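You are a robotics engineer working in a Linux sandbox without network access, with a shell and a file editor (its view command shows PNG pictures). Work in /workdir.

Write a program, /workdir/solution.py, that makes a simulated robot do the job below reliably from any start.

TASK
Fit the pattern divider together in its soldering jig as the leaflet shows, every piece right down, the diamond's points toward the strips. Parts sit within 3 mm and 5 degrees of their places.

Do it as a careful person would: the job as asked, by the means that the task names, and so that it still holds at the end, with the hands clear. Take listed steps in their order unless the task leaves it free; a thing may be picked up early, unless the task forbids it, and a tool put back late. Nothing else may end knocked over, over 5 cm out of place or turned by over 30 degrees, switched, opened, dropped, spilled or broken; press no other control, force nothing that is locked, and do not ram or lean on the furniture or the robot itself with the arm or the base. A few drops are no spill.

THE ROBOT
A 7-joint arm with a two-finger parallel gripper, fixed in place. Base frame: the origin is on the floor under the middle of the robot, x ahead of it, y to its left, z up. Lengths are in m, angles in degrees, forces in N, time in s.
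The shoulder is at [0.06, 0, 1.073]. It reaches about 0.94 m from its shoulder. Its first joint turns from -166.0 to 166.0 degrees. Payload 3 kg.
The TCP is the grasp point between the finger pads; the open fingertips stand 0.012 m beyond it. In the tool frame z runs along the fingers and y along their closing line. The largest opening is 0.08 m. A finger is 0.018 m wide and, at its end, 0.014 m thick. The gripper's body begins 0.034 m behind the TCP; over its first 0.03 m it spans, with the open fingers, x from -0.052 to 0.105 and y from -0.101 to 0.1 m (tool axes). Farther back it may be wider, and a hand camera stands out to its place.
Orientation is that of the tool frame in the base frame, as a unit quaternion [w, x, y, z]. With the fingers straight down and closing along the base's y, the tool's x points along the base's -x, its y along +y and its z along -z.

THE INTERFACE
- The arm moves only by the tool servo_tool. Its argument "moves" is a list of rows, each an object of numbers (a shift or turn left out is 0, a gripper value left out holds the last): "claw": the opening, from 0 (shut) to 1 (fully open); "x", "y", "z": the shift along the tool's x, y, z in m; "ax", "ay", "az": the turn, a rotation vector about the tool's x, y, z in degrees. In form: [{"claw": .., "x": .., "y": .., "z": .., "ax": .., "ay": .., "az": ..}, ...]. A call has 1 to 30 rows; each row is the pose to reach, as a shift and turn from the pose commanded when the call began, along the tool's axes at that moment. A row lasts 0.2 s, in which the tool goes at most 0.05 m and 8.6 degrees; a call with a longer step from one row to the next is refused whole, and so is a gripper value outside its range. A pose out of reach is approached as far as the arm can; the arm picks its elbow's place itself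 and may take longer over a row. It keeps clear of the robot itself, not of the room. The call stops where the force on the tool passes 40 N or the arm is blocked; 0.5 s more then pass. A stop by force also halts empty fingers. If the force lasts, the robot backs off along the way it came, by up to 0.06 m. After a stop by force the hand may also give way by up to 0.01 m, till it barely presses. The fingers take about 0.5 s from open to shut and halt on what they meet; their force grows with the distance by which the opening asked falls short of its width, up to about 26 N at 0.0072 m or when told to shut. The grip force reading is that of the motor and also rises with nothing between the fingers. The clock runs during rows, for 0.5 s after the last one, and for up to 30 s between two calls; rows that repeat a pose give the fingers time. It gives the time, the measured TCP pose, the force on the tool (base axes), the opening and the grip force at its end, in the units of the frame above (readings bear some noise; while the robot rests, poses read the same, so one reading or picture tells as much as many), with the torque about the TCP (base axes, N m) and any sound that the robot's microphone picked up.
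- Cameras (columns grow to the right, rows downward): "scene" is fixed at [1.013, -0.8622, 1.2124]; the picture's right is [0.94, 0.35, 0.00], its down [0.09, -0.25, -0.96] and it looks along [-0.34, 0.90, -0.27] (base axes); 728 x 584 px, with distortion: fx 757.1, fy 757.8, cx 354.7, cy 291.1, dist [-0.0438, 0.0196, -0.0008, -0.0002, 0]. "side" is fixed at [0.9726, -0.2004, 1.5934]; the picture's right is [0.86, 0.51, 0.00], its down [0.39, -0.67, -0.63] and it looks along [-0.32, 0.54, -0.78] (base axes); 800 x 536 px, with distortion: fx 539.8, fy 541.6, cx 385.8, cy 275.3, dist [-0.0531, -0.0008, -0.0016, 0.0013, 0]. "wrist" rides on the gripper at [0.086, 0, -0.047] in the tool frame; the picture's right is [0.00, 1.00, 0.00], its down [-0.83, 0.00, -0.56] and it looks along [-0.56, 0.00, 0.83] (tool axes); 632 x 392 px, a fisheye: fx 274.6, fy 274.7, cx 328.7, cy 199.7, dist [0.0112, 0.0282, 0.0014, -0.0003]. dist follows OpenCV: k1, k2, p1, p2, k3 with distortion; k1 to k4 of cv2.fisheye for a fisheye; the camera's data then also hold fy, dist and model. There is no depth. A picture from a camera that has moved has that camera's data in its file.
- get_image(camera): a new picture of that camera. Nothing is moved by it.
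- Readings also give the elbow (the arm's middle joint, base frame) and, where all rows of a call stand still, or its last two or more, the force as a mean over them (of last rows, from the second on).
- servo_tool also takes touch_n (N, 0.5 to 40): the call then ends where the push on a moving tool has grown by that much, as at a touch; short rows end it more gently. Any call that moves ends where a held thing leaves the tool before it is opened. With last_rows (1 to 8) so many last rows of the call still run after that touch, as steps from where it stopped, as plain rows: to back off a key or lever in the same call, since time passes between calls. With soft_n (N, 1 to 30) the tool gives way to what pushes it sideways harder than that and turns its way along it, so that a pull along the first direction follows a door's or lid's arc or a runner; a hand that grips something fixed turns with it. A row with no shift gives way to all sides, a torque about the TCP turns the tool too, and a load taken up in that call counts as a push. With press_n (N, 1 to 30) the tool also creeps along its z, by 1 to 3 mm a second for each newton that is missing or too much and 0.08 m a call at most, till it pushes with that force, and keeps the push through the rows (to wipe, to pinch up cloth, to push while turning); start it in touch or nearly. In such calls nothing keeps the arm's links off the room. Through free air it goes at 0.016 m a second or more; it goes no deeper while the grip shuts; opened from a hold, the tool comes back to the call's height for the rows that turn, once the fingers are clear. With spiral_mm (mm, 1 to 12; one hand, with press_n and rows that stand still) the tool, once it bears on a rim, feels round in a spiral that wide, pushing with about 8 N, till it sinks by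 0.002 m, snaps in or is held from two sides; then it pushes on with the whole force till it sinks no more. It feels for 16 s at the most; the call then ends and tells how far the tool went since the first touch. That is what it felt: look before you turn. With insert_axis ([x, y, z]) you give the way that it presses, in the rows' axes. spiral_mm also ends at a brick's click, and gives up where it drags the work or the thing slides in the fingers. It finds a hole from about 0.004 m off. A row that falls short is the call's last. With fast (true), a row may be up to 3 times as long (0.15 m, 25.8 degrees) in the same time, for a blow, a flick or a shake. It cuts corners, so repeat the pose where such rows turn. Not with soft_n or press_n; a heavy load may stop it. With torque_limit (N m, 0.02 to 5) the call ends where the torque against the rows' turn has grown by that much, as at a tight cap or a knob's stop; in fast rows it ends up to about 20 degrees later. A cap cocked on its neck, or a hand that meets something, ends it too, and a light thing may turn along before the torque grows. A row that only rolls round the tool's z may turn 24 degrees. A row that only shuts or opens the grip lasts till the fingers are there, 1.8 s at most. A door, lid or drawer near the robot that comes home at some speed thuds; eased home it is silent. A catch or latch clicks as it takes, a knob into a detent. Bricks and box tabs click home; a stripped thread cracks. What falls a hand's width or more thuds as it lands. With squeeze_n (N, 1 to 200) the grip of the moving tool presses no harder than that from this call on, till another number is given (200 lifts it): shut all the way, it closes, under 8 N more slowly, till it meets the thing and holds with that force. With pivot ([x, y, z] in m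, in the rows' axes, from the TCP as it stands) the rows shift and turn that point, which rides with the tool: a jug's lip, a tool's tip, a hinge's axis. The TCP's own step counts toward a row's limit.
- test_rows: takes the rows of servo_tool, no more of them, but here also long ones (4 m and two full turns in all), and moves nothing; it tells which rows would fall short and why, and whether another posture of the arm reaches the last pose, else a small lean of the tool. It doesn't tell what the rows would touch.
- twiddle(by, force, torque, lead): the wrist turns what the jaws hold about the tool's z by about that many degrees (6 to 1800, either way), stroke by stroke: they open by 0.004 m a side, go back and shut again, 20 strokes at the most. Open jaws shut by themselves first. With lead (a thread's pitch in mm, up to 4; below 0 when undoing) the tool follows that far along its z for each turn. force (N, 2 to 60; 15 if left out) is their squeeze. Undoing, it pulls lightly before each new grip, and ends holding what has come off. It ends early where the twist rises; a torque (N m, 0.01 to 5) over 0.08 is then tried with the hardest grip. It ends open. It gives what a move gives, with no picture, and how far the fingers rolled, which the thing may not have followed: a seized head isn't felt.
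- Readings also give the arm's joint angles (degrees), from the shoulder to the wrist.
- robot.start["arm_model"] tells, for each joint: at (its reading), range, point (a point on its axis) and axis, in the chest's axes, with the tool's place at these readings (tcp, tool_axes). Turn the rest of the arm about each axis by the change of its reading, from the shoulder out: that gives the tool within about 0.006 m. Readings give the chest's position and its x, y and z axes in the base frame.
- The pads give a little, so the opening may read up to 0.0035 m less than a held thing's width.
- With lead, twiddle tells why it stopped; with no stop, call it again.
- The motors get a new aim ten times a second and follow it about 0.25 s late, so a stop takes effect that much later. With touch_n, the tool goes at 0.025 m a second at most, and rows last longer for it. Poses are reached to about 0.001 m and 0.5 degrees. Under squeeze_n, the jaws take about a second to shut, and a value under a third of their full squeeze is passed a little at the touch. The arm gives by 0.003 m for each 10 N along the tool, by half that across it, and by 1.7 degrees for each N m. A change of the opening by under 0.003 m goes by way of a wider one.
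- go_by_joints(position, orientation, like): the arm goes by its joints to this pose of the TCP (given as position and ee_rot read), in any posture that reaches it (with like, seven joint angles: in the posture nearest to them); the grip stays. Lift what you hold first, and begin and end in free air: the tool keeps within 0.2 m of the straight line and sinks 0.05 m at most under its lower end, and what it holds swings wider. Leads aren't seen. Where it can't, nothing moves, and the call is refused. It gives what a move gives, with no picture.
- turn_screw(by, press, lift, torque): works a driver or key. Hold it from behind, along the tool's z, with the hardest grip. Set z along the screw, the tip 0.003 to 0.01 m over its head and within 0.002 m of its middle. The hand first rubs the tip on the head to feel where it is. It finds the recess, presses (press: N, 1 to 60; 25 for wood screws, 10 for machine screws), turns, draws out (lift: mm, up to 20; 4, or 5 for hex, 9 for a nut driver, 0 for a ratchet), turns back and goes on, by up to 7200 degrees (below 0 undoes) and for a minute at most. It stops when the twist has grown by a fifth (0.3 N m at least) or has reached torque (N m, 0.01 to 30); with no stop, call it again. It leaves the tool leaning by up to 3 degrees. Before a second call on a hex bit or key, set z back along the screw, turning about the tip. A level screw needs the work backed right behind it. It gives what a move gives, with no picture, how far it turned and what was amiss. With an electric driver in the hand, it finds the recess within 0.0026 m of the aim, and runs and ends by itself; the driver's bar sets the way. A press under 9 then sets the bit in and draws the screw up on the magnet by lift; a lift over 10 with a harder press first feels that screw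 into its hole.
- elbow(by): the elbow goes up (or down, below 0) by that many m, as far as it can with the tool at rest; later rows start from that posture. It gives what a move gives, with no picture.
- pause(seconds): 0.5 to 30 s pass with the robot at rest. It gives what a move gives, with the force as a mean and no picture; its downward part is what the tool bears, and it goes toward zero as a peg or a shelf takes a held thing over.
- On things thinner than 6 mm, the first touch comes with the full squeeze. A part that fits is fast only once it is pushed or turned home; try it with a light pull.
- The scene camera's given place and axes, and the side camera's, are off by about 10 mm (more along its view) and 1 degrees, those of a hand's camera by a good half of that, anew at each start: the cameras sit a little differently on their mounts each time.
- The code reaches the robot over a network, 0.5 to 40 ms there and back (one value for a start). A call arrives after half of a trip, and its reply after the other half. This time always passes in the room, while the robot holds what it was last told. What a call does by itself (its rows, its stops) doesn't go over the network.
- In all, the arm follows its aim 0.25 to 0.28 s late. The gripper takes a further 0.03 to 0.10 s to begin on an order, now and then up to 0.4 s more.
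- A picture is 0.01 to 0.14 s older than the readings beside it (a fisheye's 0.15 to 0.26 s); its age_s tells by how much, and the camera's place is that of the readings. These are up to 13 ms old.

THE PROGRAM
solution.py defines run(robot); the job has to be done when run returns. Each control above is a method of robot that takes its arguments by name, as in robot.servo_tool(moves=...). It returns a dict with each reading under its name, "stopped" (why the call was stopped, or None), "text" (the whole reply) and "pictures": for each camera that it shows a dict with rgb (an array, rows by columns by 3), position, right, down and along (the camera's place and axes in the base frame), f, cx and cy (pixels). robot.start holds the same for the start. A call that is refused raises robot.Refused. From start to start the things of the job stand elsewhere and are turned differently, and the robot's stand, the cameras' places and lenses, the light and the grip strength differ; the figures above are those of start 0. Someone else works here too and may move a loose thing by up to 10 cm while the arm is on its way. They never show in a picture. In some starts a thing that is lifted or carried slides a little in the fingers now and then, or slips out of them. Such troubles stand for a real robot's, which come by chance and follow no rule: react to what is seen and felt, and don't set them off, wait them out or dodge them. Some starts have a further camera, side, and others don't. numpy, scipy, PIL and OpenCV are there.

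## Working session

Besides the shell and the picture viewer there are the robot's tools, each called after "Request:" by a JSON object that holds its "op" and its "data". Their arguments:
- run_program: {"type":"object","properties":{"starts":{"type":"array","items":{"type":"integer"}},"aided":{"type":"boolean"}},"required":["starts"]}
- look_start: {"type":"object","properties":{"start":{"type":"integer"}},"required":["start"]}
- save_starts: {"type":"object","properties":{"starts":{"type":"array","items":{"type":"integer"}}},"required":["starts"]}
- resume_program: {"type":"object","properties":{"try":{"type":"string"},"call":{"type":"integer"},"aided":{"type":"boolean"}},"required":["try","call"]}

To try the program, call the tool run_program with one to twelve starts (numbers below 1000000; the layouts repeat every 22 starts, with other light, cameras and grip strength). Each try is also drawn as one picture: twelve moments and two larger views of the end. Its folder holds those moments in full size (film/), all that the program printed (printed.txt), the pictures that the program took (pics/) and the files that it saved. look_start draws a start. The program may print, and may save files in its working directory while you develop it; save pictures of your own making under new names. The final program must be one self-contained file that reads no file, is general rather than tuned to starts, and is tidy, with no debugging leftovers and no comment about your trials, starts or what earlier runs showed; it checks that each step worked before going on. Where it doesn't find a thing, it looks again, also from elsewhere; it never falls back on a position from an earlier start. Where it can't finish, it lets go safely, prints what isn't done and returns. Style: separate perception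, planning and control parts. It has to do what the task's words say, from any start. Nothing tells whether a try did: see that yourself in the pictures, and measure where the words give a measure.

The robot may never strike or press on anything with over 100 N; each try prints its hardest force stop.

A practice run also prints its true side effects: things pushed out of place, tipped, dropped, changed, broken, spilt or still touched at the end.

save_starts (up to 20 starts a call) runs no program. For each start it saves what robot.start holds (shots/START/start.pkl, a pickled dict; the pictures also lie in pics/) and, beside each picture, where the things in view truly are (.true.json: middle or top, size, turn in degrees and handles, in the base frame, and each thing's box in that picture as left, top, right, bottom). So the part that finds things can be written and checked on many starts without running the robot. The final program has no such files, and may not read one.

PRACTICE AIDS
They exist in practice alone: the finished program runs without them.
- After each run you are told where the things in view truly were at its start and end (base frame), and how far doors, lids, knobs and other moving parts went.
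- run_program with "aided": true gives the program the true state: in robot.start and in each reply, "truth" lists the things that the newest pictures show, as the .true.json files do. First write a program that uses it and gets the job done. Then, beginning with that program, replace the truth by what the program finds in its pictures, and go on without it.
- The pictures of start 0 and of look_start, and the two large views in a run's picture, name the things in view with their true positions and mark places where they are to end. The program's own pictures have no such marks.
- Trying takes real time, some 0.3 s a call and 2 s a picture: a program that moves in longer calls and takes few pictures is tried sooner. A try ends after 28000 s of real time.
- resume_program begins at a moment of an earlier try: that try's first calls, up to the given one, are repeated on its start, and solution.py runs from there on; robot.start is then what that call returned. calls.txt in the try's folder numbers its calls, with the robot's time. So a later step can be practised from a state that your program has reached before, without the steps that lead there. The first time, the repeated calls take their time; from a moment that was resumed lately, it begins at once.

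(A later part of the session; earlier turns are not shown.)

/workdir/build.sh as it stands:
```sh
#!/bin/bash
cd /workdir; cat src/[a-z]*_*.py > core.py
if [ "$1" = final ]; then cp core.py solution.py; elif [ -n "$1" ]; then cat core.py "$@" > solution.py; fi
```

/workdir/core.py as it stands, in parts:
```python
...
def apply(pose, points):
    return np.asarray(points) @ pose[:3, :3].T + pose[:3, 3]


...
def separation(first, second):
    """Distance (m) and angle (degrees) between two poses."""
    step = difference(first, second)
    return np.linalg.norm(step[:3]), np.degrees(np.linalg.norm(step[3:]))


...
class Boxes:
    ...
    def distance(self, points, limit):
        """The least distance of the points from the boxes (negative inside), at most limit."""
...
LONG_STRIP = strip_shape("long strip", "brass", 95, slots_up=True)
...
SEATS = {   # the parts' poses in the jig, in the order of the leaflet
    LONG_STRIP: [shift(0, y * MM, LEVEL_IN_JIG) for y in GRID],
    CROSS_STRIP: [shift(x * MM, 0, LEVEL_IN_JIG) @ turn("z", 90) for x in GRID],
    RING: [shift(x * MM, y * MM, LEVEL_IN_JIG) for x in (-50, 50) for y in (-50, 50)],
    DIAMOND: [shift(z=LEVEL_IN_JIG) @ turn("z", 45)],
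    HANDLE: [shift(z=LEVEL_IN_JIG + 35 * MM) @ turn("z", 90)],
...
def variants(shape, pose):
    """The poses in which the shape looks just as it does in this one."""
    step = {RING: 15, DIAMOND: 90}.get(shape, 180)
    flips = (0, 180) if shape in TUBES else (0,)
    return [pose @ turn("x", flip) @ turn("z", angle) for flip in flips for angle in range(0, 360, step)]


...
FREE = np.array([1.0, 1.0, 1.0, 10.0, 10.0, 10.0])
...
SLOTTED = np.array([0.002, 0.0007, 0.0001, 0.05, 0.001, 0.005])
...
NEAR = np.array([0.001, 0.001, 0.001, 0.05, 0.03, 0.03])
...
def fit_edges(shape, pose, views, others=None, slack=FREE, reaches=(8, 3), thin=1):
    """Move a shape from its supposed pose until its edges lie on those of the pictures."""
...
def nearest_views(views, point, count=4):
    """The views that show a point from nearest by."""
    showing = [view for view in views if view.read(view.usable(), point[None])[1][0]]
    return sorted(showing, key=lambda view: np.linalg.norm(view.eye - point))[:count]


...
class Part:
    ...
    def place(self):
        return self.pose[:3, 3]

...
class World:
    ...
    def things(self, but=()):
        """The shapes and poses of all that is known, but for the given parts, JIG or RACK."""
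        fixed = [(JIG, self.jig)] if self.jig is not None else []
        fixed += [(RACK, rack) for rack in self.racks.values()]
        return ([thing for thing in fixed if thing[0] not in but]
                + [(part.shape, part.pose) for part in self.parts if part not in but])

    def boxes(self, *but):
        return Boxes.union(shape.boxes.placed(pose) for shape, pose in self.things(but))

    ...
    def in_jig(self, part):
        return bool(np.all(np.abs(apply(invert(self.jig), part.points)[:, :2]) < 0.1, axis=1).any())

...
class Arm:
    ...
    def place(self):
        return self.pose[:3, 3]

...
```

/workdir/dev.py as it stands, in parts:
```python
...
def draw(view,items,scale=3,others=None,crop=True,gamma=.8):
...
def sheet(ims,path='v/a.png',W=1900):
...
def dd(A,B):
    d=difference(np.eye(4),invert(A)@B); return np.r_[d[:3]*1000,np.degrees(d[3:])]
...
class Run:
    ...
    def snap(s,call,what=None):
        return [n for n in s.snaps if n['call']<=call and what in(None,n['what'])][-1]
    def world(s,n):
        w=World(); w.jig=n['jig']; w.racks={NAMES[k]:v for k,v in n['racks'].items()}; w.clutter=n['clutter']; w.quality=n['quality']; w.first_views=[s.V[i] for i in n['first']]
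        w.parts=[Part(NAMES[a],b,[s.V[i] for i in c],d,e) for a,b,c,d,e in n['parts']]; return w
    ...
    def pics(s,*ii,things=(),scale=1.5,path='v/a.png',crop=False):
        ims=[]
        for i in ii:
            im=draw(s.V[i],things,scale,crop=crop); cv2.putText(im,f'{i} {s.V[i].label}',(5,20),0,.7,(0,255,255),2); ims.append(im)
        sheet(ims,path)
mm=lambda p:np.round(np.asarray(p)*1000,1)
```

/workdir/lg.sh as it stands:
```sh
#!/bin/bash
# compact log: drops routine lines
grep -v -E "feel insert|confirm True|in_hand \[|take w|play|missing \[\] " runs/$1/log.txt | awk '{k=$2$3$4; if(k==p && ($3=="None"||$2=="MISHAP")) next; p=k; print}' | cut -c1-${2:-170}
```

```bash
cd /workdir; ./lg.sh 028_start27 200 | head -70
```

```text
3 survey q 0.75 jig [609.4 424.7 748.9] 135.0 bias [-1.2 -0.7  0. ] mount [-0.2 -0.8 -4.5 -0.5  0.3 -0. ] clutter 105 829.7 0s
3 next_plan erect long strip [401.7 571.  749.6] tilt 92 cost 22.0 hold [  0. -11.   0.] lean 90 roll 0 j7 -76 0.2s
9 feel take 3 T [0.7 0.4 2.6] [-0.4 -0.4  0.4] [ 0.  1. -2.]
16 feel set_down 3 T [ 0.4 -0.2  8.3] [-0.5 -0.2  0.4] [-3.  0.  0.]
18 feel erect 5 - [-1.  -0.1 -0.6] [ 0.4  0.1 -1. ] [ 1. -1.  3.]
20 feel erect 3 T [0.5 0.5 3.6] [ 0.   0.  -0.4] [ 1. -1.  0.]
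22 feel erect 5 - [1.2 0.1 1.8] [-0.7 -0.5  2.1] [0. 6. 6.]
48 next_plan seat cross strip [754.2 350.2 761.9] tilt 0 cost 1.3 hold [ 0.  0. 13.] lean 0 roll 0 j7 -18 0.5s
65 next_plan seat cross strip [783.9 320.7 761.9] tilt 0 cost 1.1 hold [0.  0.  7.1] lean 8 roll 0 j7 -22 0.3s
82 next_plan seat cross strip [813.6 290.9 761.9] tilt 0 cost 1.1 hold [0.  0.  7.1] lean 8 roll 0 j7 -25 0.2s
100 next_plan seat cross strip [843.4 261.1 761.9] tilt 1 cost 3.3 hold [ 0.  0. 15.] lean 16 roll 0 j7 -28 0.1s
130 next_plan seat ring [336.6 529.4 761.8] tilt 0 cost 0.1 hold [ 0.  0. 15.] lean 0 roll 0 j7 -28 0.1s
148 next_plan seat ring [626.3 185.6 761.3] tilt 0 cost 0.1 hold [ 0.  0. 15.] lean 0 roll 0 j7 -27 0.1s
165 next_plan seat ring [354.4 417.5 758.5] tilt 14 cost 0.5 hold [ 0.  0. 15.] lean 0 roll 0 j7 12 0.0s
183 next_plan seat ring [224.6 571.4 758. ] tilt 14 cost 0.7 hold [ 0.  0. 15.] lean 0 roll 0 j7 -89 0.0s
193 MISHAP in seat the ring is not in the fingers [541.3 422.9 844. ]
205 adopt ring [461.1 462.5 761.9] tilt 0 0.98 1.00 0.47
205 next_plan seat ring [461.1 462.5 761.9] tilt 0 cost 0.3 hold [ 0.  0. 15.] lean 0 roll 0 j7 -71 0.0s
235 next_plan seat diamond [723.2 193.7 762.1] tilt 0 cost 0.3 hold [ 0.  0. 15.] lean 0 roll 0 j7 -57 0.0s
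265 next_plan seat handle [811.9 104.  775.1] tilt 3 cost 0.5 hold [ 0.  0. 24.] lean 0 roll 0 j7 -64 0.2s
275 MISHAP in seat the handle is not in the fingers [704.3 273.5 864. ]
287 adopt handle [759.  186.4 785.7] tilt 4 1.00 1.00 0.67
287 next_plan seat handle [759.  186.4 785.7] tilt 4 cost 0.4 hold [ 0.  0. 24.] lean 0 roll 0 j7 -49 0.1s
```

View /workdir/runs/028_start27/film.png

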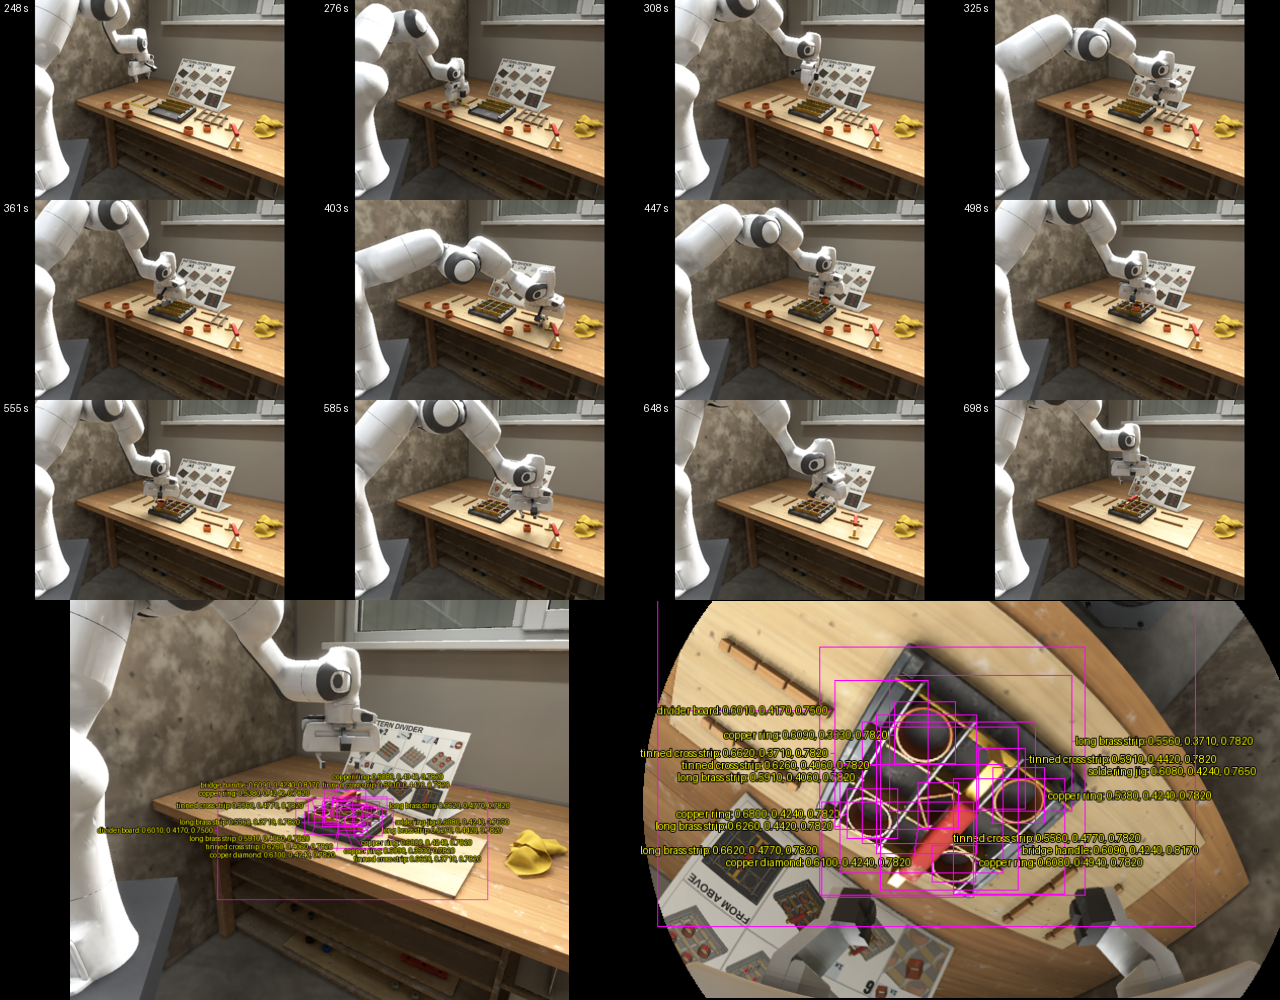

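```bash
cd /workdir && sed -i "s/^SALT,CHANCE,AGAIN,MOST=.*/SALT,CHANCE,AGAIN,MOST=5,{'long strip':.12,'cross strip':.2,'ring':.4,'diamond':.7,'handle':.7},.3,5/" xi.py && ./build.sh xd.py xi.py && cp -r src src_v029
```

```text
(no output)
```

Request:
{"op": "run_program", "data": {"starts": [40,41,42,43,44,45]}}

```text
start 40: the program ran to its end; ended at 645 s after 434 calls; force stops 0; side effects: none; picture: runs/029_start40/film.png
truly, at the start (base frame, m): soldering jig middle [0.702, 0.288, 0.765], turned 47.0 degrees; long brass strip middle [0.583, 0.541, 0.762], turned -45.0 degrees; tinned cross strip middle [0.824, 0.209, 0.762], turned 45.0 degrees; copper ring middle [0.372, 0.362, 0.762], turned 85.0 degrees; long brass strip middle [0.554, 0.511, 0.762], turned -45.0 degrees; tinned cross strip middle [0.853, 0.179, 0.762], turned 45.0 degrees; copper ring middle [0.482, 0.342, 0.762], turned -56.0 degrees; long brass strip middle [0.524, 0.482, 0.762], turned -45.0 degrees; tinned cross strip middle [0.883, 0.149, 0.762], turned 45.0 degrees; copper ring middle [0.442, 0.272, 0.761], turned 129.0 degrees; long brass strip middle [0.494, 0.452, 0.762], turned -45.0 degrees; tinned cross strip middle [0.913, 0.12, 0.762], turned 45.0 degrees; copper ring middle [0.625, 0.085, 0.76], turned 39.0 degrees; copper diamond middle [0.75, -0.039, 0.76], turned -84.0 degrees; bridge handle middle [0.897, -0.011, 0.78], turned 148.0 degrees
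truly, at the end (base frame, m): soldering jig middle [0.702, 0.288, 0.765], turned 47.0 degrees; long brass strip middle [0.647, 0.339, 0.782], turned -133.0 degrees; tinned cross strip middle [0.754, 0.342, 0.782], turned 137.0 degrees; copper ring middle [0.773, 0.289, 0.782], turned 57.0 degrees; long brass strip middle [0.684, 0.305, 0.782], turned -133.0 degrees; tinned cross strip middle [0.719, 0.306, 0.782], turned 137.0 degrees; copper ring middle [0.7, 0.357, 0.782], turned -66.0 degrees; long brass strip middle [0.72, 0.27, 0.782], turned -133.0 degrees; tinned cross strip middle [0.685, 0.269, 0.782], turned 137.0 degrees; copper ring middle [0.631, 0.285, 0.782], turned 18.0 degrees; long brass strip middle [0.757, 0.236, 0.782], turned -133.0 degrees; tinned cross strip middle [0.651, 0.233, 0.782], turned 137.0 degrees; copper ring middle [0.704, 0.217, 0.782], turned 43.0 degrees; copper diamond middle [0.701, 0.288, 0.782], turned 2.0 degrees; bridge handle middle [0.703, 0.288, 0.817], turned -134.0 degrees; divider board middle [0.672, 0.276, 0.75], turned -45.0 degrees
Mishap: the ring is not in the fingers.
Mishap: the ring is not in the fingers.
Mishap: the handle is not in the fingers.
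The divider is fitted together.

start 41: the program ran to its end; ended at 689 s after 478 calls; force stops 0; side effects: none; picture: runs/029_start41/film.png
truly, at the start (base frame, m): soldering jig middle [0.565, 0.383, 0.765], turned -145.0 degrees; long brass strip middle [0.513, 0.682, 0.762], turned -45.0 degrees; tinned cross strip middle [0.753, 0.35, 0.762], turned 45.0 degrees; copper ring middle [0.315, 0.583, 0.762], turned -45.0 degrees; long brass strip middle [0.483, 0.653, 0.762], turned -45.0 degrees; tinned cross strip middle [0.783, 0.32, 0.762], turned 45.0 degrees; copper ring middle [0.286, 0.508, 0.762], turned 70.0 degrees; long brass strip middle [0.453, 0.623, 0.762], turned -45.0 degrees; tinned cross strip middle [0.812, 0.291, 0.762], turned 45.0 degrees; copper ring middle [0.426, 0.472, 0.762], turned -45.0 degrees; long brass strip middle [0.424, 0.593, 0.762], turned -45.0 degrees; tinned cross strip middle [0.842, 0.261, 0.762], turned 45.0 degrees; copper ring middle [0.621, 0.141, 0.758], turned -139.0 degrees; copper diamond middle [0.738, 0.165, 0.762], turned 158.0 degrees; bridge handle middle [0.837, 0.151, 0.78], turned 144.0 degrees
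truly, at the end (base frame, m): soldering jig middle [0.565, 0.383, 0.765], turned -145.0 degrees; long brass strip middle [0.523, 0.445, 0.782], turned -145.0 degrees; tinned cross strip middle [0.627, 0.426, 0.782], turned 125.0 degrees; copper ring middle [0.496, 0.395, 0.782], turned -71.0 degrees; long brass strip middle [0.551, 0.404, 0.782], turned -145.0 degrees; tinned cross strip middle [0.586, 0.398, 0.782], turned 125.0 degrees; copper ring middle [0.578, 0.452, 0.782], turned 45.0 degrees; long brass strip middle [0.58, 0.362, 0.782], turned -145.0 degrees; tinned cross strip middle [0.545, 0.368, 0.782], turned 125.0 degrees; copper ring middle [0.635, 0.37, 0.782], turned -71.0 degrees; long brass strip middle [0.608, 0.321, 0.782], turned -145.0 degrees; tinned cross strip middle [0.504, 0.34, 0.782], turned 125.0 degrees; copper ring middle [0.553, 0.314, 0.782], turned 95.0 degrees; copper diamond middle [0.566, 0.384, 0.782], turned 170.0 degrees; bridge handle middle [0.566, 0.383, 0.817], turned -145.0 degrees; divider board middle [0.601, 0.417, 0.75], turned -45.0 degrees
Mishap: the cross strip is not in the fingers.
Mishap: the ring is not in the fingers.
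Mishap: the ring is not in the fingers.
Mishap: the handle is not in the fingers.
The divider is fitted together.

start 42: the program ran to its end; ended at 749 s after 527 calls; force stops 0; side effects: none; picture: runs/029_start42/film.png
truly, at the start (base frame, m): soldering jig middle [0.58, 0.414, 0.765], turned -138.0 degrees; long brass strip middle [0.513, 0.682, 0.762], turned -45.0 degrees; tinned cross strip middle [0.753, 0.35, 0.762], turned 45.0 degrees; copper ring middle [0.286, 0.62, 0.762], turned -35.0 degrees; long brass strip middle [0.483, 0.653, 0.762], turned -45.0 degrees; tinned cross strip middle [0.783, 0.32, 0.762], turned 45.0 degrees; copper ring middle [0.339, 0.554, 0.762], turned -53.0 degrees; long brass strip middle [0.453, 0.623, 0.762], turned -45.0 degrees; tinned cross strip middle [0.812, 0.291, 0.762], turned 45.0 degrees; copper ring middle [0.426, 0.472, 0.762], turned -45.0 degrees; long brass strip middle [0.424, 0.593, 0.762], turned -45.0 degrees; tinned cross strip middle [0.842, 0.261, 0.762], turned 45.0 degrees; copper ring middle [0.63, 0.211, 0.762], turned -168.0 degrees; copper diamond middle [0.771, 0.161, 0.762], turned -13.0 degrees; bridge handle middle [0.918, 0.114, 0.757], turned 137.0 degrees
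truly, at the end (base frame, m): soldering jig middle [0.58, 0.414, 0.765], turned -138.0 degrees; long brass strip middle [0.529, 0.47, 0.782], turned -138.0 degrees; tinned cross strip middle [0.635, 0.465, 0.782], turned 132.0 degrees; copper ring middle [0.51, 0.418, 0.782], turned -66.0 degrees; long brass strip middle [0.563, 0.433, 0.782], turned -138.0 degrees; tinned cross strip middle [0.598, 0.431, 0.782], turned 132.0 degrees; copper ring middle [0.583, 0.485, 0.782], turned -70.0 degrees; long brass strip middle [0.597, 0.396, 0.782], turned -138.0 degrees; tinned cross strip middle [0.561, 0.398, 0.782], turned 132.0 degrees; copper ring middle [0.651, 0.413, 0.782], turned -48.0 degrees; long brass strip middle [0.63, 0.359, 0.782], turned -138.0 degrees; tinned cross strip middle [0.524, 0.364, 0.782], turned 132.0 degrees; copper ring middle [0.577, 0.344, 0.782], turned -160.0 degrees; copper diamond middle [0.58, 0.415, 0.782], turned -3.0 degrees; bridge handle middle [0.58, 0.414, 0.817], turned 42.0 degrees; divider board middle [0.601, 0.417, 0.75], turned -45.0 degrees
Mishap: the ring is not in the fingers.
Mishap: the diamond is no longer where it was.
Mishap: the handle is not in the fingers.
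The divider is fitted together.

start 43: the program ran to its end; ended at 542 s after 373 calls; force stops 0; side effects: none; picture: runs/029_start43/film.png
truly, at the start (base frame, m): soldering jig middle [0.573, 0.46, 0.765], turned -45.0 degrees; long brass strip middle [0.477, 0.718, 0.762], turned -45.0 degrees; tinned cross strip middle [0.718, 0.385, 0.762], turned 45.0 degrees; copper ring middle [0.257, 0.612, 0.762], turned -5.0 degrees; long brass strip middle [0.448, 0.688, 0.762], turned -45.0 degrees; tinned cross strip middle [0.747, 0.356, 0.762], turned 45.0 degrees; copper ring middle [0.365, 0.578, 0.762], turned -150.0 degrees; long brass strip middle [0.418, 0.658, 0.762], turned -45.0 degrees; tinned cross strip middle [0.777, 0.326, 0.762], turned 45.0 degrees; copper ring middle [0.395, 0.401, 0.762], turned -44.0 degrees; long brass strip middle [0.388, 0.629, 0.762], turned -45.0 degrees; tinned cross strip middle [0.807, 0.296, 0.762], turned 45.0 degrees; copper ring middle [0.588, 0.255, 0.762], turned 113.0 degrees; copper diamond middle [0.598, 0.163, 0.753], turned 22.0 degrees; bridge handle middle [0.82, 0.206, 0.78], turned 128.0 degrees
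truly, at the end (base frame, m): soldering jig middle [0.573, 0.46, 0.765], turned -45.0 degrees; long brass strip middle [0.52, 0.406, 0.782], turned -45.0 degrees; tinned cross strip middle [0.52, 0.512, 0.782], turned 45.0 degrees; copper ring middle [0.257, 0.612, 0.762], turned -5.0 degrees; long brass strip middle [0.556, 0.441, 0.782], turned -45.0 degrees; tinned cross strip middle [0.555, 0.477, 0.782], turned 45.0 degrees; copper ring middle [0.576, 0.386, 0.792], turned -135.0 degrees; long brass strip middle [0.591, 0.477, 0.782], turned -45.0 degrees; tinned cross strip middle [0.591, 0.441, 0.782], turned 45.0 degrees; copper ring middle [0.645, 0.459, 0.782], turned -43.0 degrees; long brass strip middle [0.626, 0.512, 0.782], turned -45.0 degrees; tinned cross strip middle [0.627, 0.406, 0.782], turned 45.0 degrees; copper ring middle [0.573, 0.531, 0.782], turned 121.0 degrees; copper diamond middle [0.598, 0.163, 0.753], turned 22.0 degrees; bridge handle middle [0.82, 0.206, 0.78], turned 128.0 degrees; divider board middle [0.566, 0.452, 0.75], turned -45.0 degrees
Mishap: the ring is not in the fingers.
Mishap: the ring is not in the fingers.
Mishap: no long strip was found that the hand can take.
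Mishap: no long strip was found that the hand can take.
Mishap: no long strip was found that the hand can take.
Mishap: no long strip was found that the hand can take.
Stopped: there is no way to take a long strip to its seat.
Not fitted: 1 of 4 long strip pieces.
Not fitted: 2 of 4 ring pieces.
Not fitted: 1 of 1 diamond pieces.
Not fitted: 1 of 1 handle pieces.

start 44: the program ran to its end; ended at 676 s after 460 calls; force stops 0; side effects: none; picture: runs/029_start44/film.png
truly, at the start (base frame, m): soldering jig middle [0.614, 0.395, 0.765], turned 136.0 degrees; long brass strip middle [0.548, 0.647, 0.762], turned -45.0 degrees; tinned cross strip middle [0.788, 0.315, 0.762], turned 45.0 degrees; copper ring middle [0.277, 0.505, 0.76], turned -54.0 degrees; long brass strip middle [0.518, 0.617, 0.762], turned -45.0 degrees; tinned cross strip middle [0.818, 0.285, 0.762], turned 45.0 degrees; copper ring middle [0.337, 0.43, 0.758], turned -25.0 degrees; long brass strip middle [0.489, 0.588, 0.762], turned -45.0 degrees; tinned cross strip middle [0.848, 0.255, 0.762], turned 45.0 degrees; copper ring middle [0.409, 0.352, 0.757], turned 54.0 degrees; long brass strip middle [0.459, 0.558, 0.762], turned -45.0 degrees; tinned cross strip middle [0.878, 0.226, 0.762], turned 45.0 degrees; copper ring middle [0.596, 0.183, 0.76], turned -167.0 degrees; copper diamond middle [0.742, 0.141, 0.762], turned -37.0 degrees; bridge handle middle [0.85, 0.064, 0.776], turned 162.0 degrees; divider board middle [0.636, 0.382, 0.75], turned -45.0 degrees
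truly, at the end (base frame, m): soldering jig middle [0.614, 0.395, 0.765], turned 136.0 degrees; long brass strip middle [0.562, 0.341, 0.782], turned -44.0 degrees; tinned cross strip middle [0.56, 0.447, 0.782], turned 46.0 degrees; copper ring middle [0.543, 0.394, 0.782], turned -28.0 degrees; long brass strip middle [0.597, 0.377, 0.782], turned -44.0 degrees; tinned cross strip middle [0.596, 0.412, 0.782], turned 46.0 degrees; copper ring middle [0.615, 0.325, 0.782], turned -61.0 degrees; long brass strip middle [0.632, 0.413, 0.782], turned -44.0 degrees; tinned cross strip middle [0.632, 0.377, 0.782], turned 45.0 degrees; copper ring middle [0.685, 0.396, 0.782], turned 70.0 degrees; long brass strip middle [0.667, 0.448, 0.782], turned -44.0 degrees; tinned cross strip middle [0.668, 0.342, 0.782], turned 45.0 degrees; copper ring middle [0.613, 0.466, 0.782], turned -134.0 degrees; copper diamond middle [0.616, 0.395, 0.782], turned 1.0 degrees; bridge handle middle [0.613, 0.396, 0.817], turned 136.0 degrees; divider board middle [0.637, 0.382, 0.75], turned -45.0 degrees
Mishap: the long strip is not in the fingers.
Mishap: the long strip is not in the fingers.
Mishap: the ring is not in the fingers.
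Mishap: the diamond is not in the fingers.
Mishap: the handle is not in the fingers.
The divider is fitted together.

start 45: the program ran to its end; ended at 760 s after 529 calls; force stops 0; side effects: none; picture: runs/029_start45/film.png
truly, at the start (base frame, m): soldering jig middle [0.573, 0.389, 0.765], turned -45.0 degrees; long brass strip middle [0.477, 0.647, 0.762], turned -45.0 degrees; tinned cross strip middle [0.718, 0.315, 0.762], turned 45.0 degrees; copper ring middle [0.221, 0.536, 0.762], turned 180.0 degrees; long brass strip middle [0.448, 0.617, 0.762], turned -45.0 degrees; tinned cross strip middle [0.747, 0.285, 0.762], turned 45.0 degrees; copper ring middle [0.322, 0.533, 0.762], turned 128.0 degrees; long brass strip middle [0.418, 0.588, 0.762], turned -45.0 degrees; tinned cross strip middle [0.777, 0.255, 0.762], turned 45.0 degrees; copper ring middle [0.351, 0.35, 0.759], turned 47.0 degrees; long brass strip middle [0.388, 0.558, 0.762], turned -45.0 degrees; tinned cross strip middle [0.807, 0.226, 0.762], turned 45.0 degrees; copper ring middle [0.535, 0.167, 0.759], turned 107.0 degrees; copper diamond middle [0.692, 0.083, 0.762], turned 140.0 degrees; bridge handle middle [0.819, 0.157, 0.78], turned -45.0 degrees; divider board middle [0.566, 0.382, 0.75], turned -45.0 degrees
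truly, at the end (base frame, m): soldering jig middle [0.573, 0.389, 0.765], turned -45.0 degrees; long brass strip middle [0.52, 0.335, 0.782], turned -45.0 degrees; tinned cross strip middle [0.52, 0.442, 0.782], turned 45.0 degrees; copper ring middle [0.573, 0.458, 0.782], turned 121.0 degrees; long brass strip middle [0.555, 0.371, 0.782], turned -45.0 degrees; tinned cross strip middle [0.555, 0.407, 0.782], turned 45.0 degrees; copper ring middle [0.644, 0.389, 0.782], turned 104.0 degrees; long brass strip middle [0.591, 0.406, 0.782], turned -45.0 degrees; tinned cross strip middle [0.591, 0.371, 0.782], turned 45.0 degrees; copper ring middle [0.502, 0.389, 0.782], turned 78.0 degrees; long brass strip middle [0.626, 0.442, 0.782], turned -45.0 degrees; tinned cross strip middle [0.626, 0.336, 0.782], turned 45.0 degrees; copper ring middle [0.573, 0.319, 0.782], turned -134.0 degrees; copper diamond middle [0.574, 0.388, 0.782], turned -180.0 degrees; bridge handle middle [0.573, 0.389, 0.817], turned -45.0 degrees; divider board middle [0.566, 0.381, 0.75], turned -45.0 degrees
Mishap: the ring is not in the fingers.
Mishap: the ring is not in the fingers.
Mishap: the ring is not in the fingers.
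Mishap: the diamond is no longer where it was.
Mishap: the diamond is not in the fingers.
Mishap: the handle is not in the fingers.
The divider is fitted together.
```

```bash
cd /workdir; ./lg.sh 029_start43 200 | sed -n '8,80p'
```

```text
138 next_plan seat cross strip [747.6 354.  762. ] tilt 1 cost 0.4 hold [0. 0. 6.] lean 0 roll 0 j7 -18 0.4s
155 next_plan seat cross strip [777.1 324.6 762.1] tilt 0 cost 0.3 hold [0. 0. 6.] lean 0 roll 0 j7 -21 0.3s
173 next_plan seat cross strip [806.5 294.8 762. ] tilt 1 cost 4.9 hold [-10.   0.  13.] lean 0 roll 4 j7 -23 0.2s
203 next_plan seat ring [395.1 399.6 762.1] tilt 0 cost 0.1 hold [ 0.  0. 15.] lean 0 roll 0 j7 -25 0.1s
221 next_plan seat ring [587.6 253.8 761.9] tilt 0 cost 0.0 hold [ 0.  0. 15.] lean 0 roll 0 j7 -34 0.1s
229 INJECT ring 7 10 [577. 446. 844.]
231 MISHAP in seat the ring is not in the fingers [570.6 530.6 844.5]
243 adopt ring [577.7 419.3 808.6] tilt 0 1.18 1.20 0.54
243 next_plan seat ring [577.7 419.3 808.6] tilt 0 cost 0.1 hold [ 0.  0. 15.] lean 0 roll 0 j7 -36 0.0s
262 next_plan seat ring [364.8 577.  762.3] tilt 0 cost 0.1 hold [ 0.  0. 15.] lean 0 roll 0 j7 -28 0.0s
270 INJECT ring 10 10 [572. 387. 843.]
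272 MISHAP in seat the ring is not in the fingers [574.8 387.1 841.8]
284 update [574.8 387.1 841.8] missing ['ring'] 1.4s
296 update [364.8 577.  762.3] missing ['ring'] 0.2s
309 adopt ring [576.4 385.1 792.4] tilt 90 0.99 1.04 0.64
322 next_plan None long strip
```

```bash
cd /workdir && sed -n '/^270 INJECT/,$p' runs/029_start43/log.txt | cut -c1-200 | head -50; cat > t43.py <<'E'
from dev import *
R=Run('029_start43'); n=R.snap(309,'update'); w=R.world(R.snap(322,'plan')); print(n['views'])
R.pics(*n['views'],things=w.things(),scale=2,crop=False)
ims=[draw(R.V[i],[(p.shape,p.pose) for p in w.parts if w.in_jig(p)],3) for i in n['views']]; sheet(ims,W=2400)
E
python t43.py
```

```text
270 INJECT ring 10 10 [572. 387. 843.]
272 MISHAP in seat the ring is not in the fingers [574.8 387.1 841.8]
284 update [574.8 387.1 841.8] missing ['ring'] 1.4s
296 update [364.8 577.  762.3] missing ['ring'] 0.2s
309 adopt ring [576.4 385.1 792.4] tilt 90 0.99 1.04 0.64
309 update [572.7 458.4 749. ] missing [] 1.1s
322 update [572.7 458.4 749. ] missing [] 0.9s
322 next_plan None long strip
334 confirm True long strip [620.4 505.2 783.8] 0.77 0.69 0.15 2127 
334 update [620.2 505.6 783.5] missing [] 1.0s
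334 next_plan None long strip
347 confirm True long strip [620.5 504.7 784.2] 0.76 0.64 0.14 2374 
347 update [620.4 505.2 783.8] missing [] 0.8s
347 next_plan None long strip
359 confirm True long strip [620.4 504.9 784. ] 0.79 0.69 0.14 2197 
359 update [620.5 504.7 784.2] missing [] 1.1s
359 next_plan None long strip
371 confirm True long strip [620.3 505.3 784.3] 0.77 0.66 0.15 2329 
371 update [620.4 504.9 784. ] missing [] 1.0s
371 next_plan None long strip
[300, 303, 306, 309]
```

View /workdir/v/a.png

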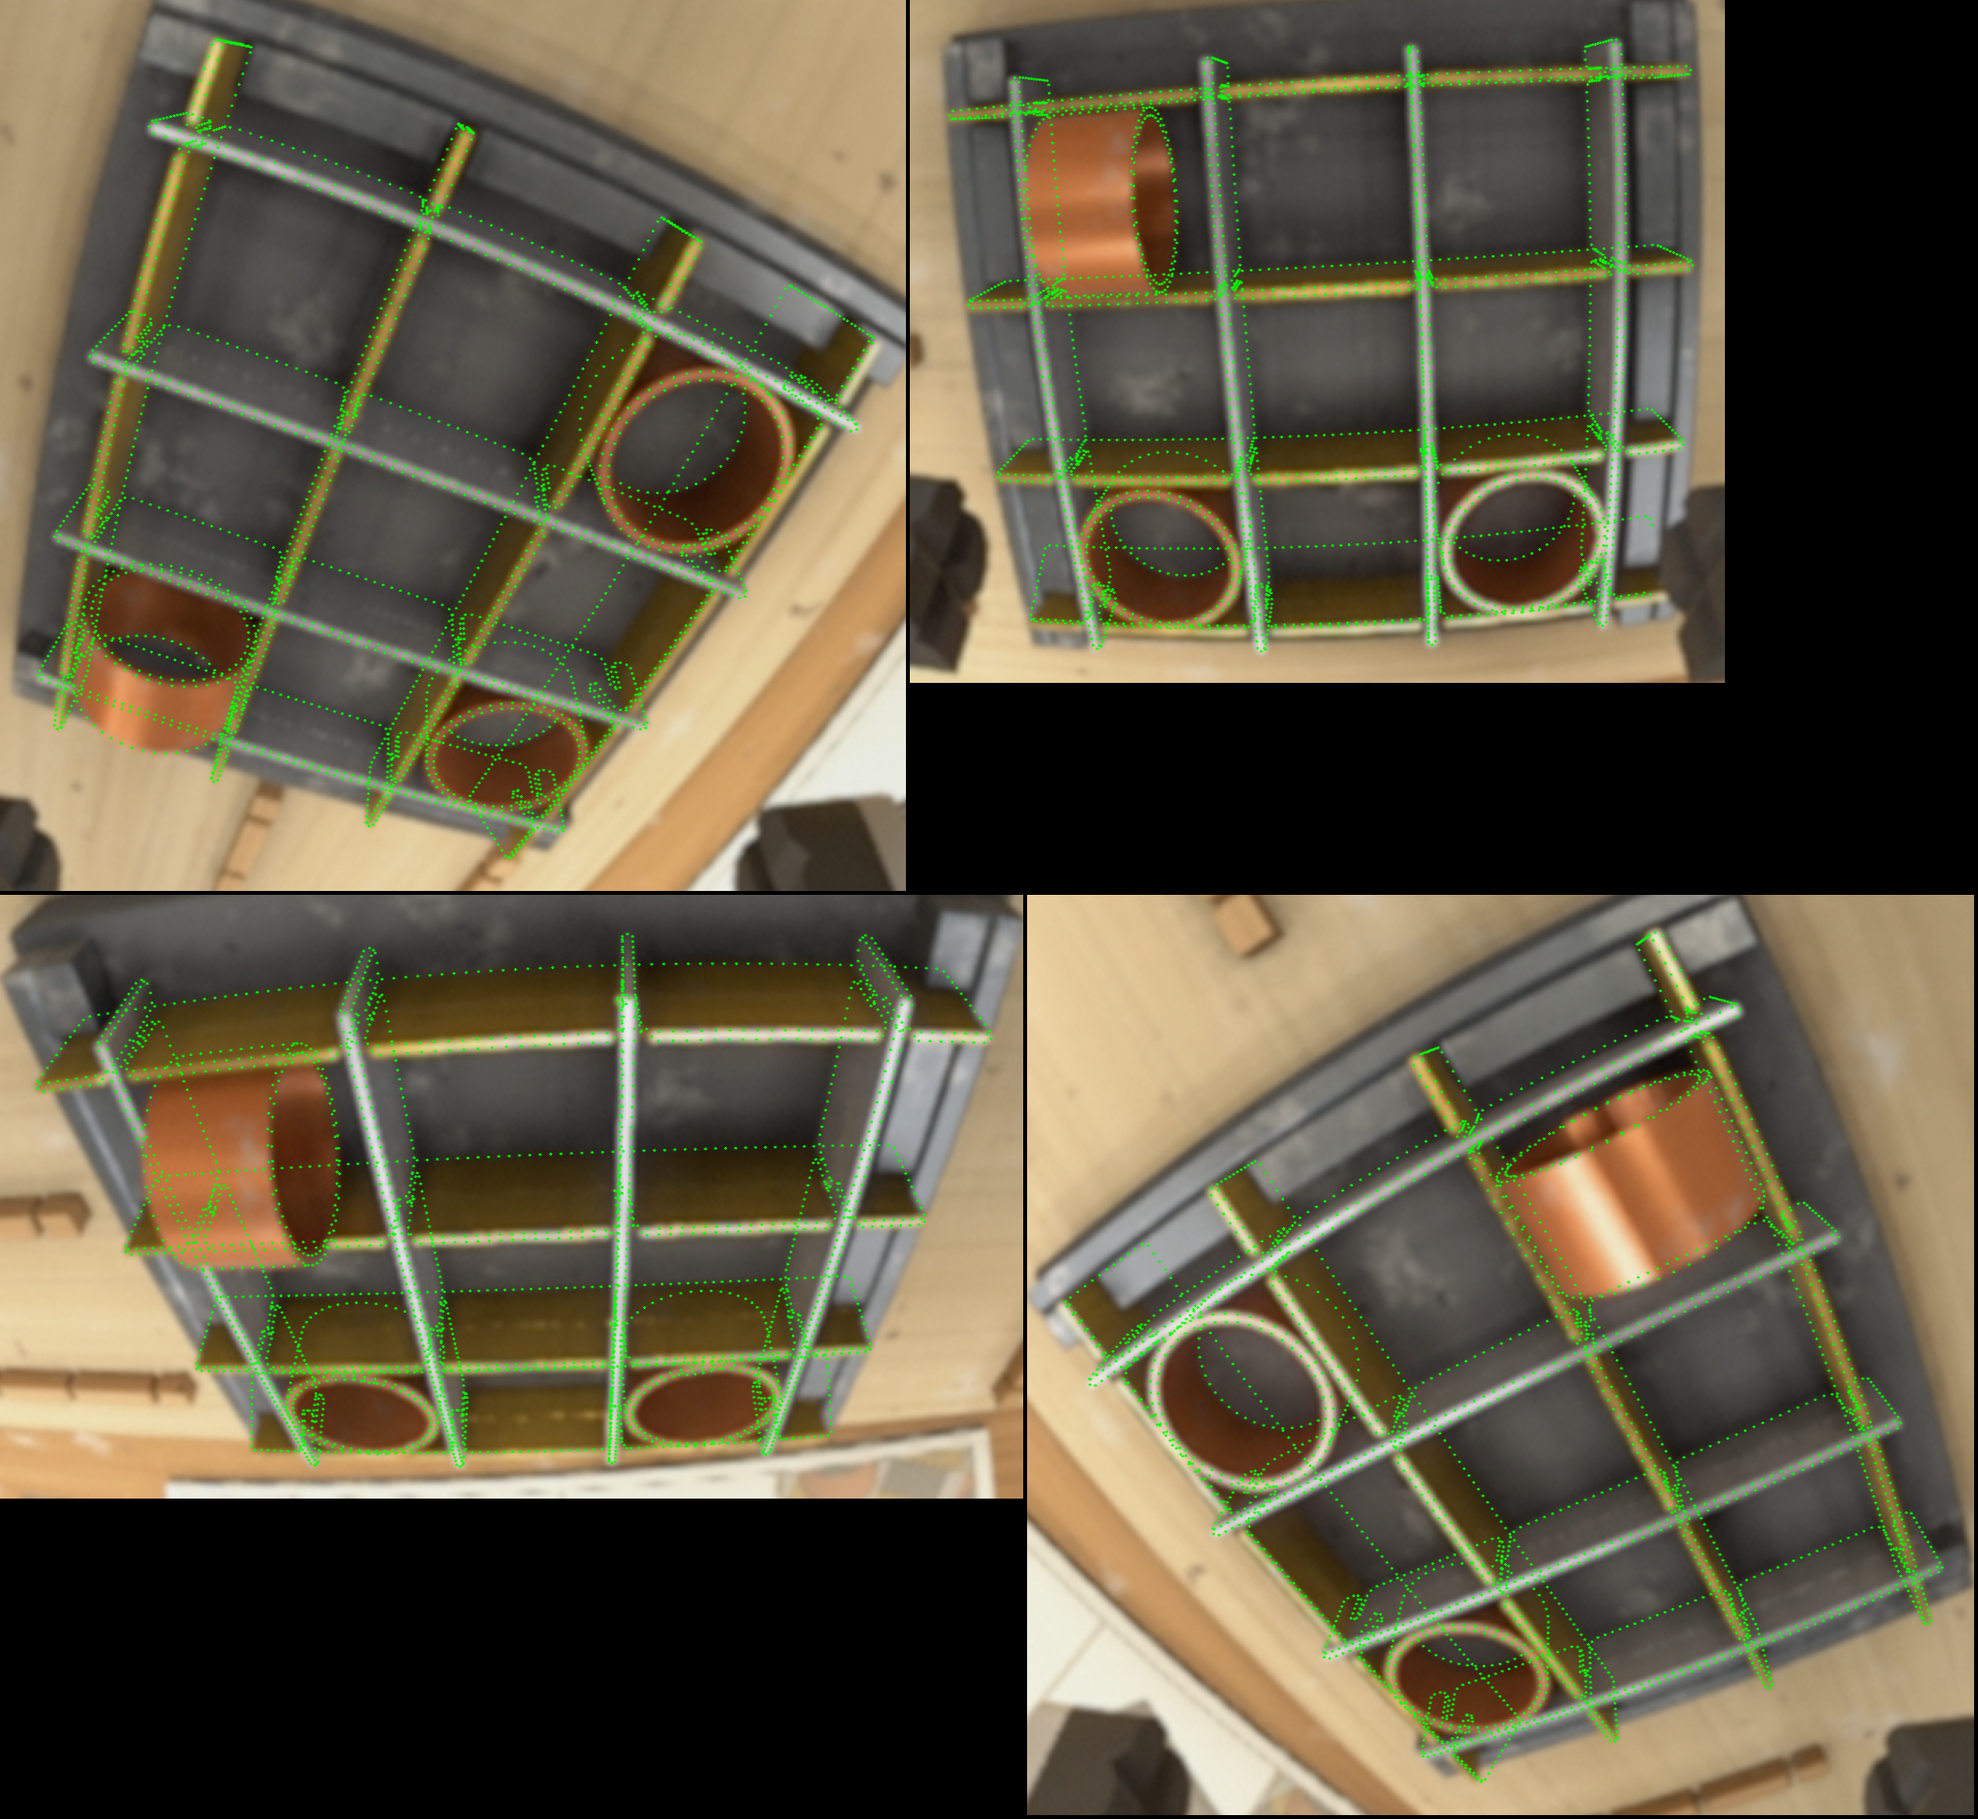

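```bash
cd /workdir && cat > t44.py <<'E'
from dev import *
R=Run('029_start43')
for n in R.snaps:
    if n['what']!='update' or n['call']<190: continue
    w=R.world(n); p=max([p for p in w.parts if p.shape is LONG_STRIP],key=lambda p:p.place[0]); V=nearest_views([R.V[i] for i in n['views']],p.place)
    seat=min(variants(LONG_STRIP,min((w.jig@s for s in SEATS[LONG_STRIP]),key=lambda s:np.linalg.norm(s[:3,3]-p.place))),key=lambda v:separation(v,p.pose)[1])
    o=w.boxes(p); a=fit_edges(p.shape,p.pose,V,o,NEAR,(7,3)); b=fit_edges(p.shape,a.pose,V,o,FREE,(4,3)); d=fit_edges(p.shape,seat,V,o,SLOTTED,(5,3))
    print(n['call'],mm(w.jig[:3,3]),'before',dd(seat,p.pose).round(1),*['| %s %.2f %d pen %.1f'%(dd(seat,f.pose).round(1),f.score/w.quality,f.seen,o.distance(apply(f.pose,p.shape.skin),.01)*1000) for f in(a,b,d)])
E
python t44.py
```

```text
203 [572.7 458.4 749. ] before [-0.7 -0.6 -0.  -0.3 -0.  -0.1] | [-1.1 -0.3 -1.4  1.9  0.3  0.1] 0.93 1588 pen -2.0 | [-1.   1.5 -1.6 10.7  0.   0.2] 0.93 1589 pen -2.8 | [-1.  -0.  -0.  -0.5  0.   0.2] 0.91 2177 pen -0.3
243 [572.7 458.4 749. ] before [-1.  -0.  -0.  -0.5  0.   0.2] | [-1.2 -0.3 -1.2  1.   0.2  0.1] 0.96 1403 pen -1.6 | [-1.1  0.9 -1.3  7.1  0.2  0.1] 0.97 1393 pen -1.7 | [-1.1 -0.1 -0.  -0.2  0.   0.2] 0.96 1820 pen -0.1
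284 [572.7 458.4 749. ] before [-1.1 -0.1 -0.  -0.2  0.   0.2] | [-0.4 -0.1 -0.9 -1.3 -0.1 -0.2] 0.85 1113 pen -1.0 | [-0.1  6.9  1.1 28.5 -0.2  0.7] 0.94 1137 pen -5.0 | [-0.2  0.5 -0.  -2.7 -0.  -0.2] 0.84 1189 pen -1.0
296 [572.7 458.4 749. ] before [-0.1  6.9  1.1 28.5 -0.2  0.7] | [-0.1  6.7  0.9 28.9  0.2  0.3] 0.99 684 pen -5.2 | [-0.6  5.5  0.3 23.1  0.4 -0.3] 1.02 733 pen -4.8 | [-1.2  0.8 -0.  -2.2  0.   0.1] 0.97 719 pen -0.8
309 [572.7 458.4 749. ] before [-0.1  6.9  1.1 28.5 -0.2  0.7] | [-0.7  7.4  1.2 28.5  0.3 -0.1] 0.87 1939 pen -4.8 | [-0.8  7.9  1.5 30.1  0.5 -0.5] 0.86 1964 pen -4.8 | [-0.7 -0.3  0.  -0.4 -0.   0.1] 0.92 1758 pen -0.1
322 [572.7 458.4 749. ] before [-0.8  7.9  1.5 30.1  0.5 -0.5] | [-0.6  8.   1.5 30.3  0.1  0.2] 0.84 1975 pen -4.8 | [-0.2  8.   1.5 30.1  0.   0.3] 0.84 1983 pen -4.8 | [-0.7 -0.1 -0.  -0.6  0.   0.2] 0.85 1762 pen -0.0
334 [572.7 458.4 749. ] before [-0.2  8.   1.5 30.1  0.   0.3] | [-0.5  8.3  1.7 28.7  0.3 -0. ] 0.77 2090 pen -4.9 | [-0.6  8.2  1.8 27.1  0.3 -0. ] 0.77 2127 pen -4.7 | [-0.7 -0.  -0.  -0.2  0.   0.3] 0.91 1759 pen -0.0
347 [572.7 458.4 749. ] before [-0.6  8.2  1.8 27.1  0.3 -0. ] | [-0.8  8.1  2.  27.6  0.3  0.1] 0.76 2337 pen -4.9 | [-1.1  8.4  2.2 29.3  0.3  0.1] 0.76 2373 pen -4.8 | [-0.7 -0.1 -0.  -0.1 -0.   0.2] 0.97 1974 pen -0.0
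359 [572.7 458.4 749. ] before [-1.1  8.4  2.2 29.3  0.3  0.1] | [-1.   8.4  2.  29.4  0.3  0. ] 0.79 2195 pen -4.9 | [-0.9  8.4  2.  29.6  0.3  0. ] 0.79 2196 pen -4.8 | [-0.7 -0.2 -0.  -0.2  0.   0.2] 0.92 1818 pen -0.0
371 [572.7 458.4 749. ] before [-0.9  8.4  2.  29.6  0.3  0. ] | [-0.6  8.2  2.2 28.8  0.6 -0.5] 0.74 2315 pen -4.7 | [-0.5  8.2  2.3 26.8  0.3 -0. ] 0.77 2328 pen -4.6 | [-0.5 -0.1  0.  -0.3  0.   0.2] 0.94 1934 pen 0.0
```

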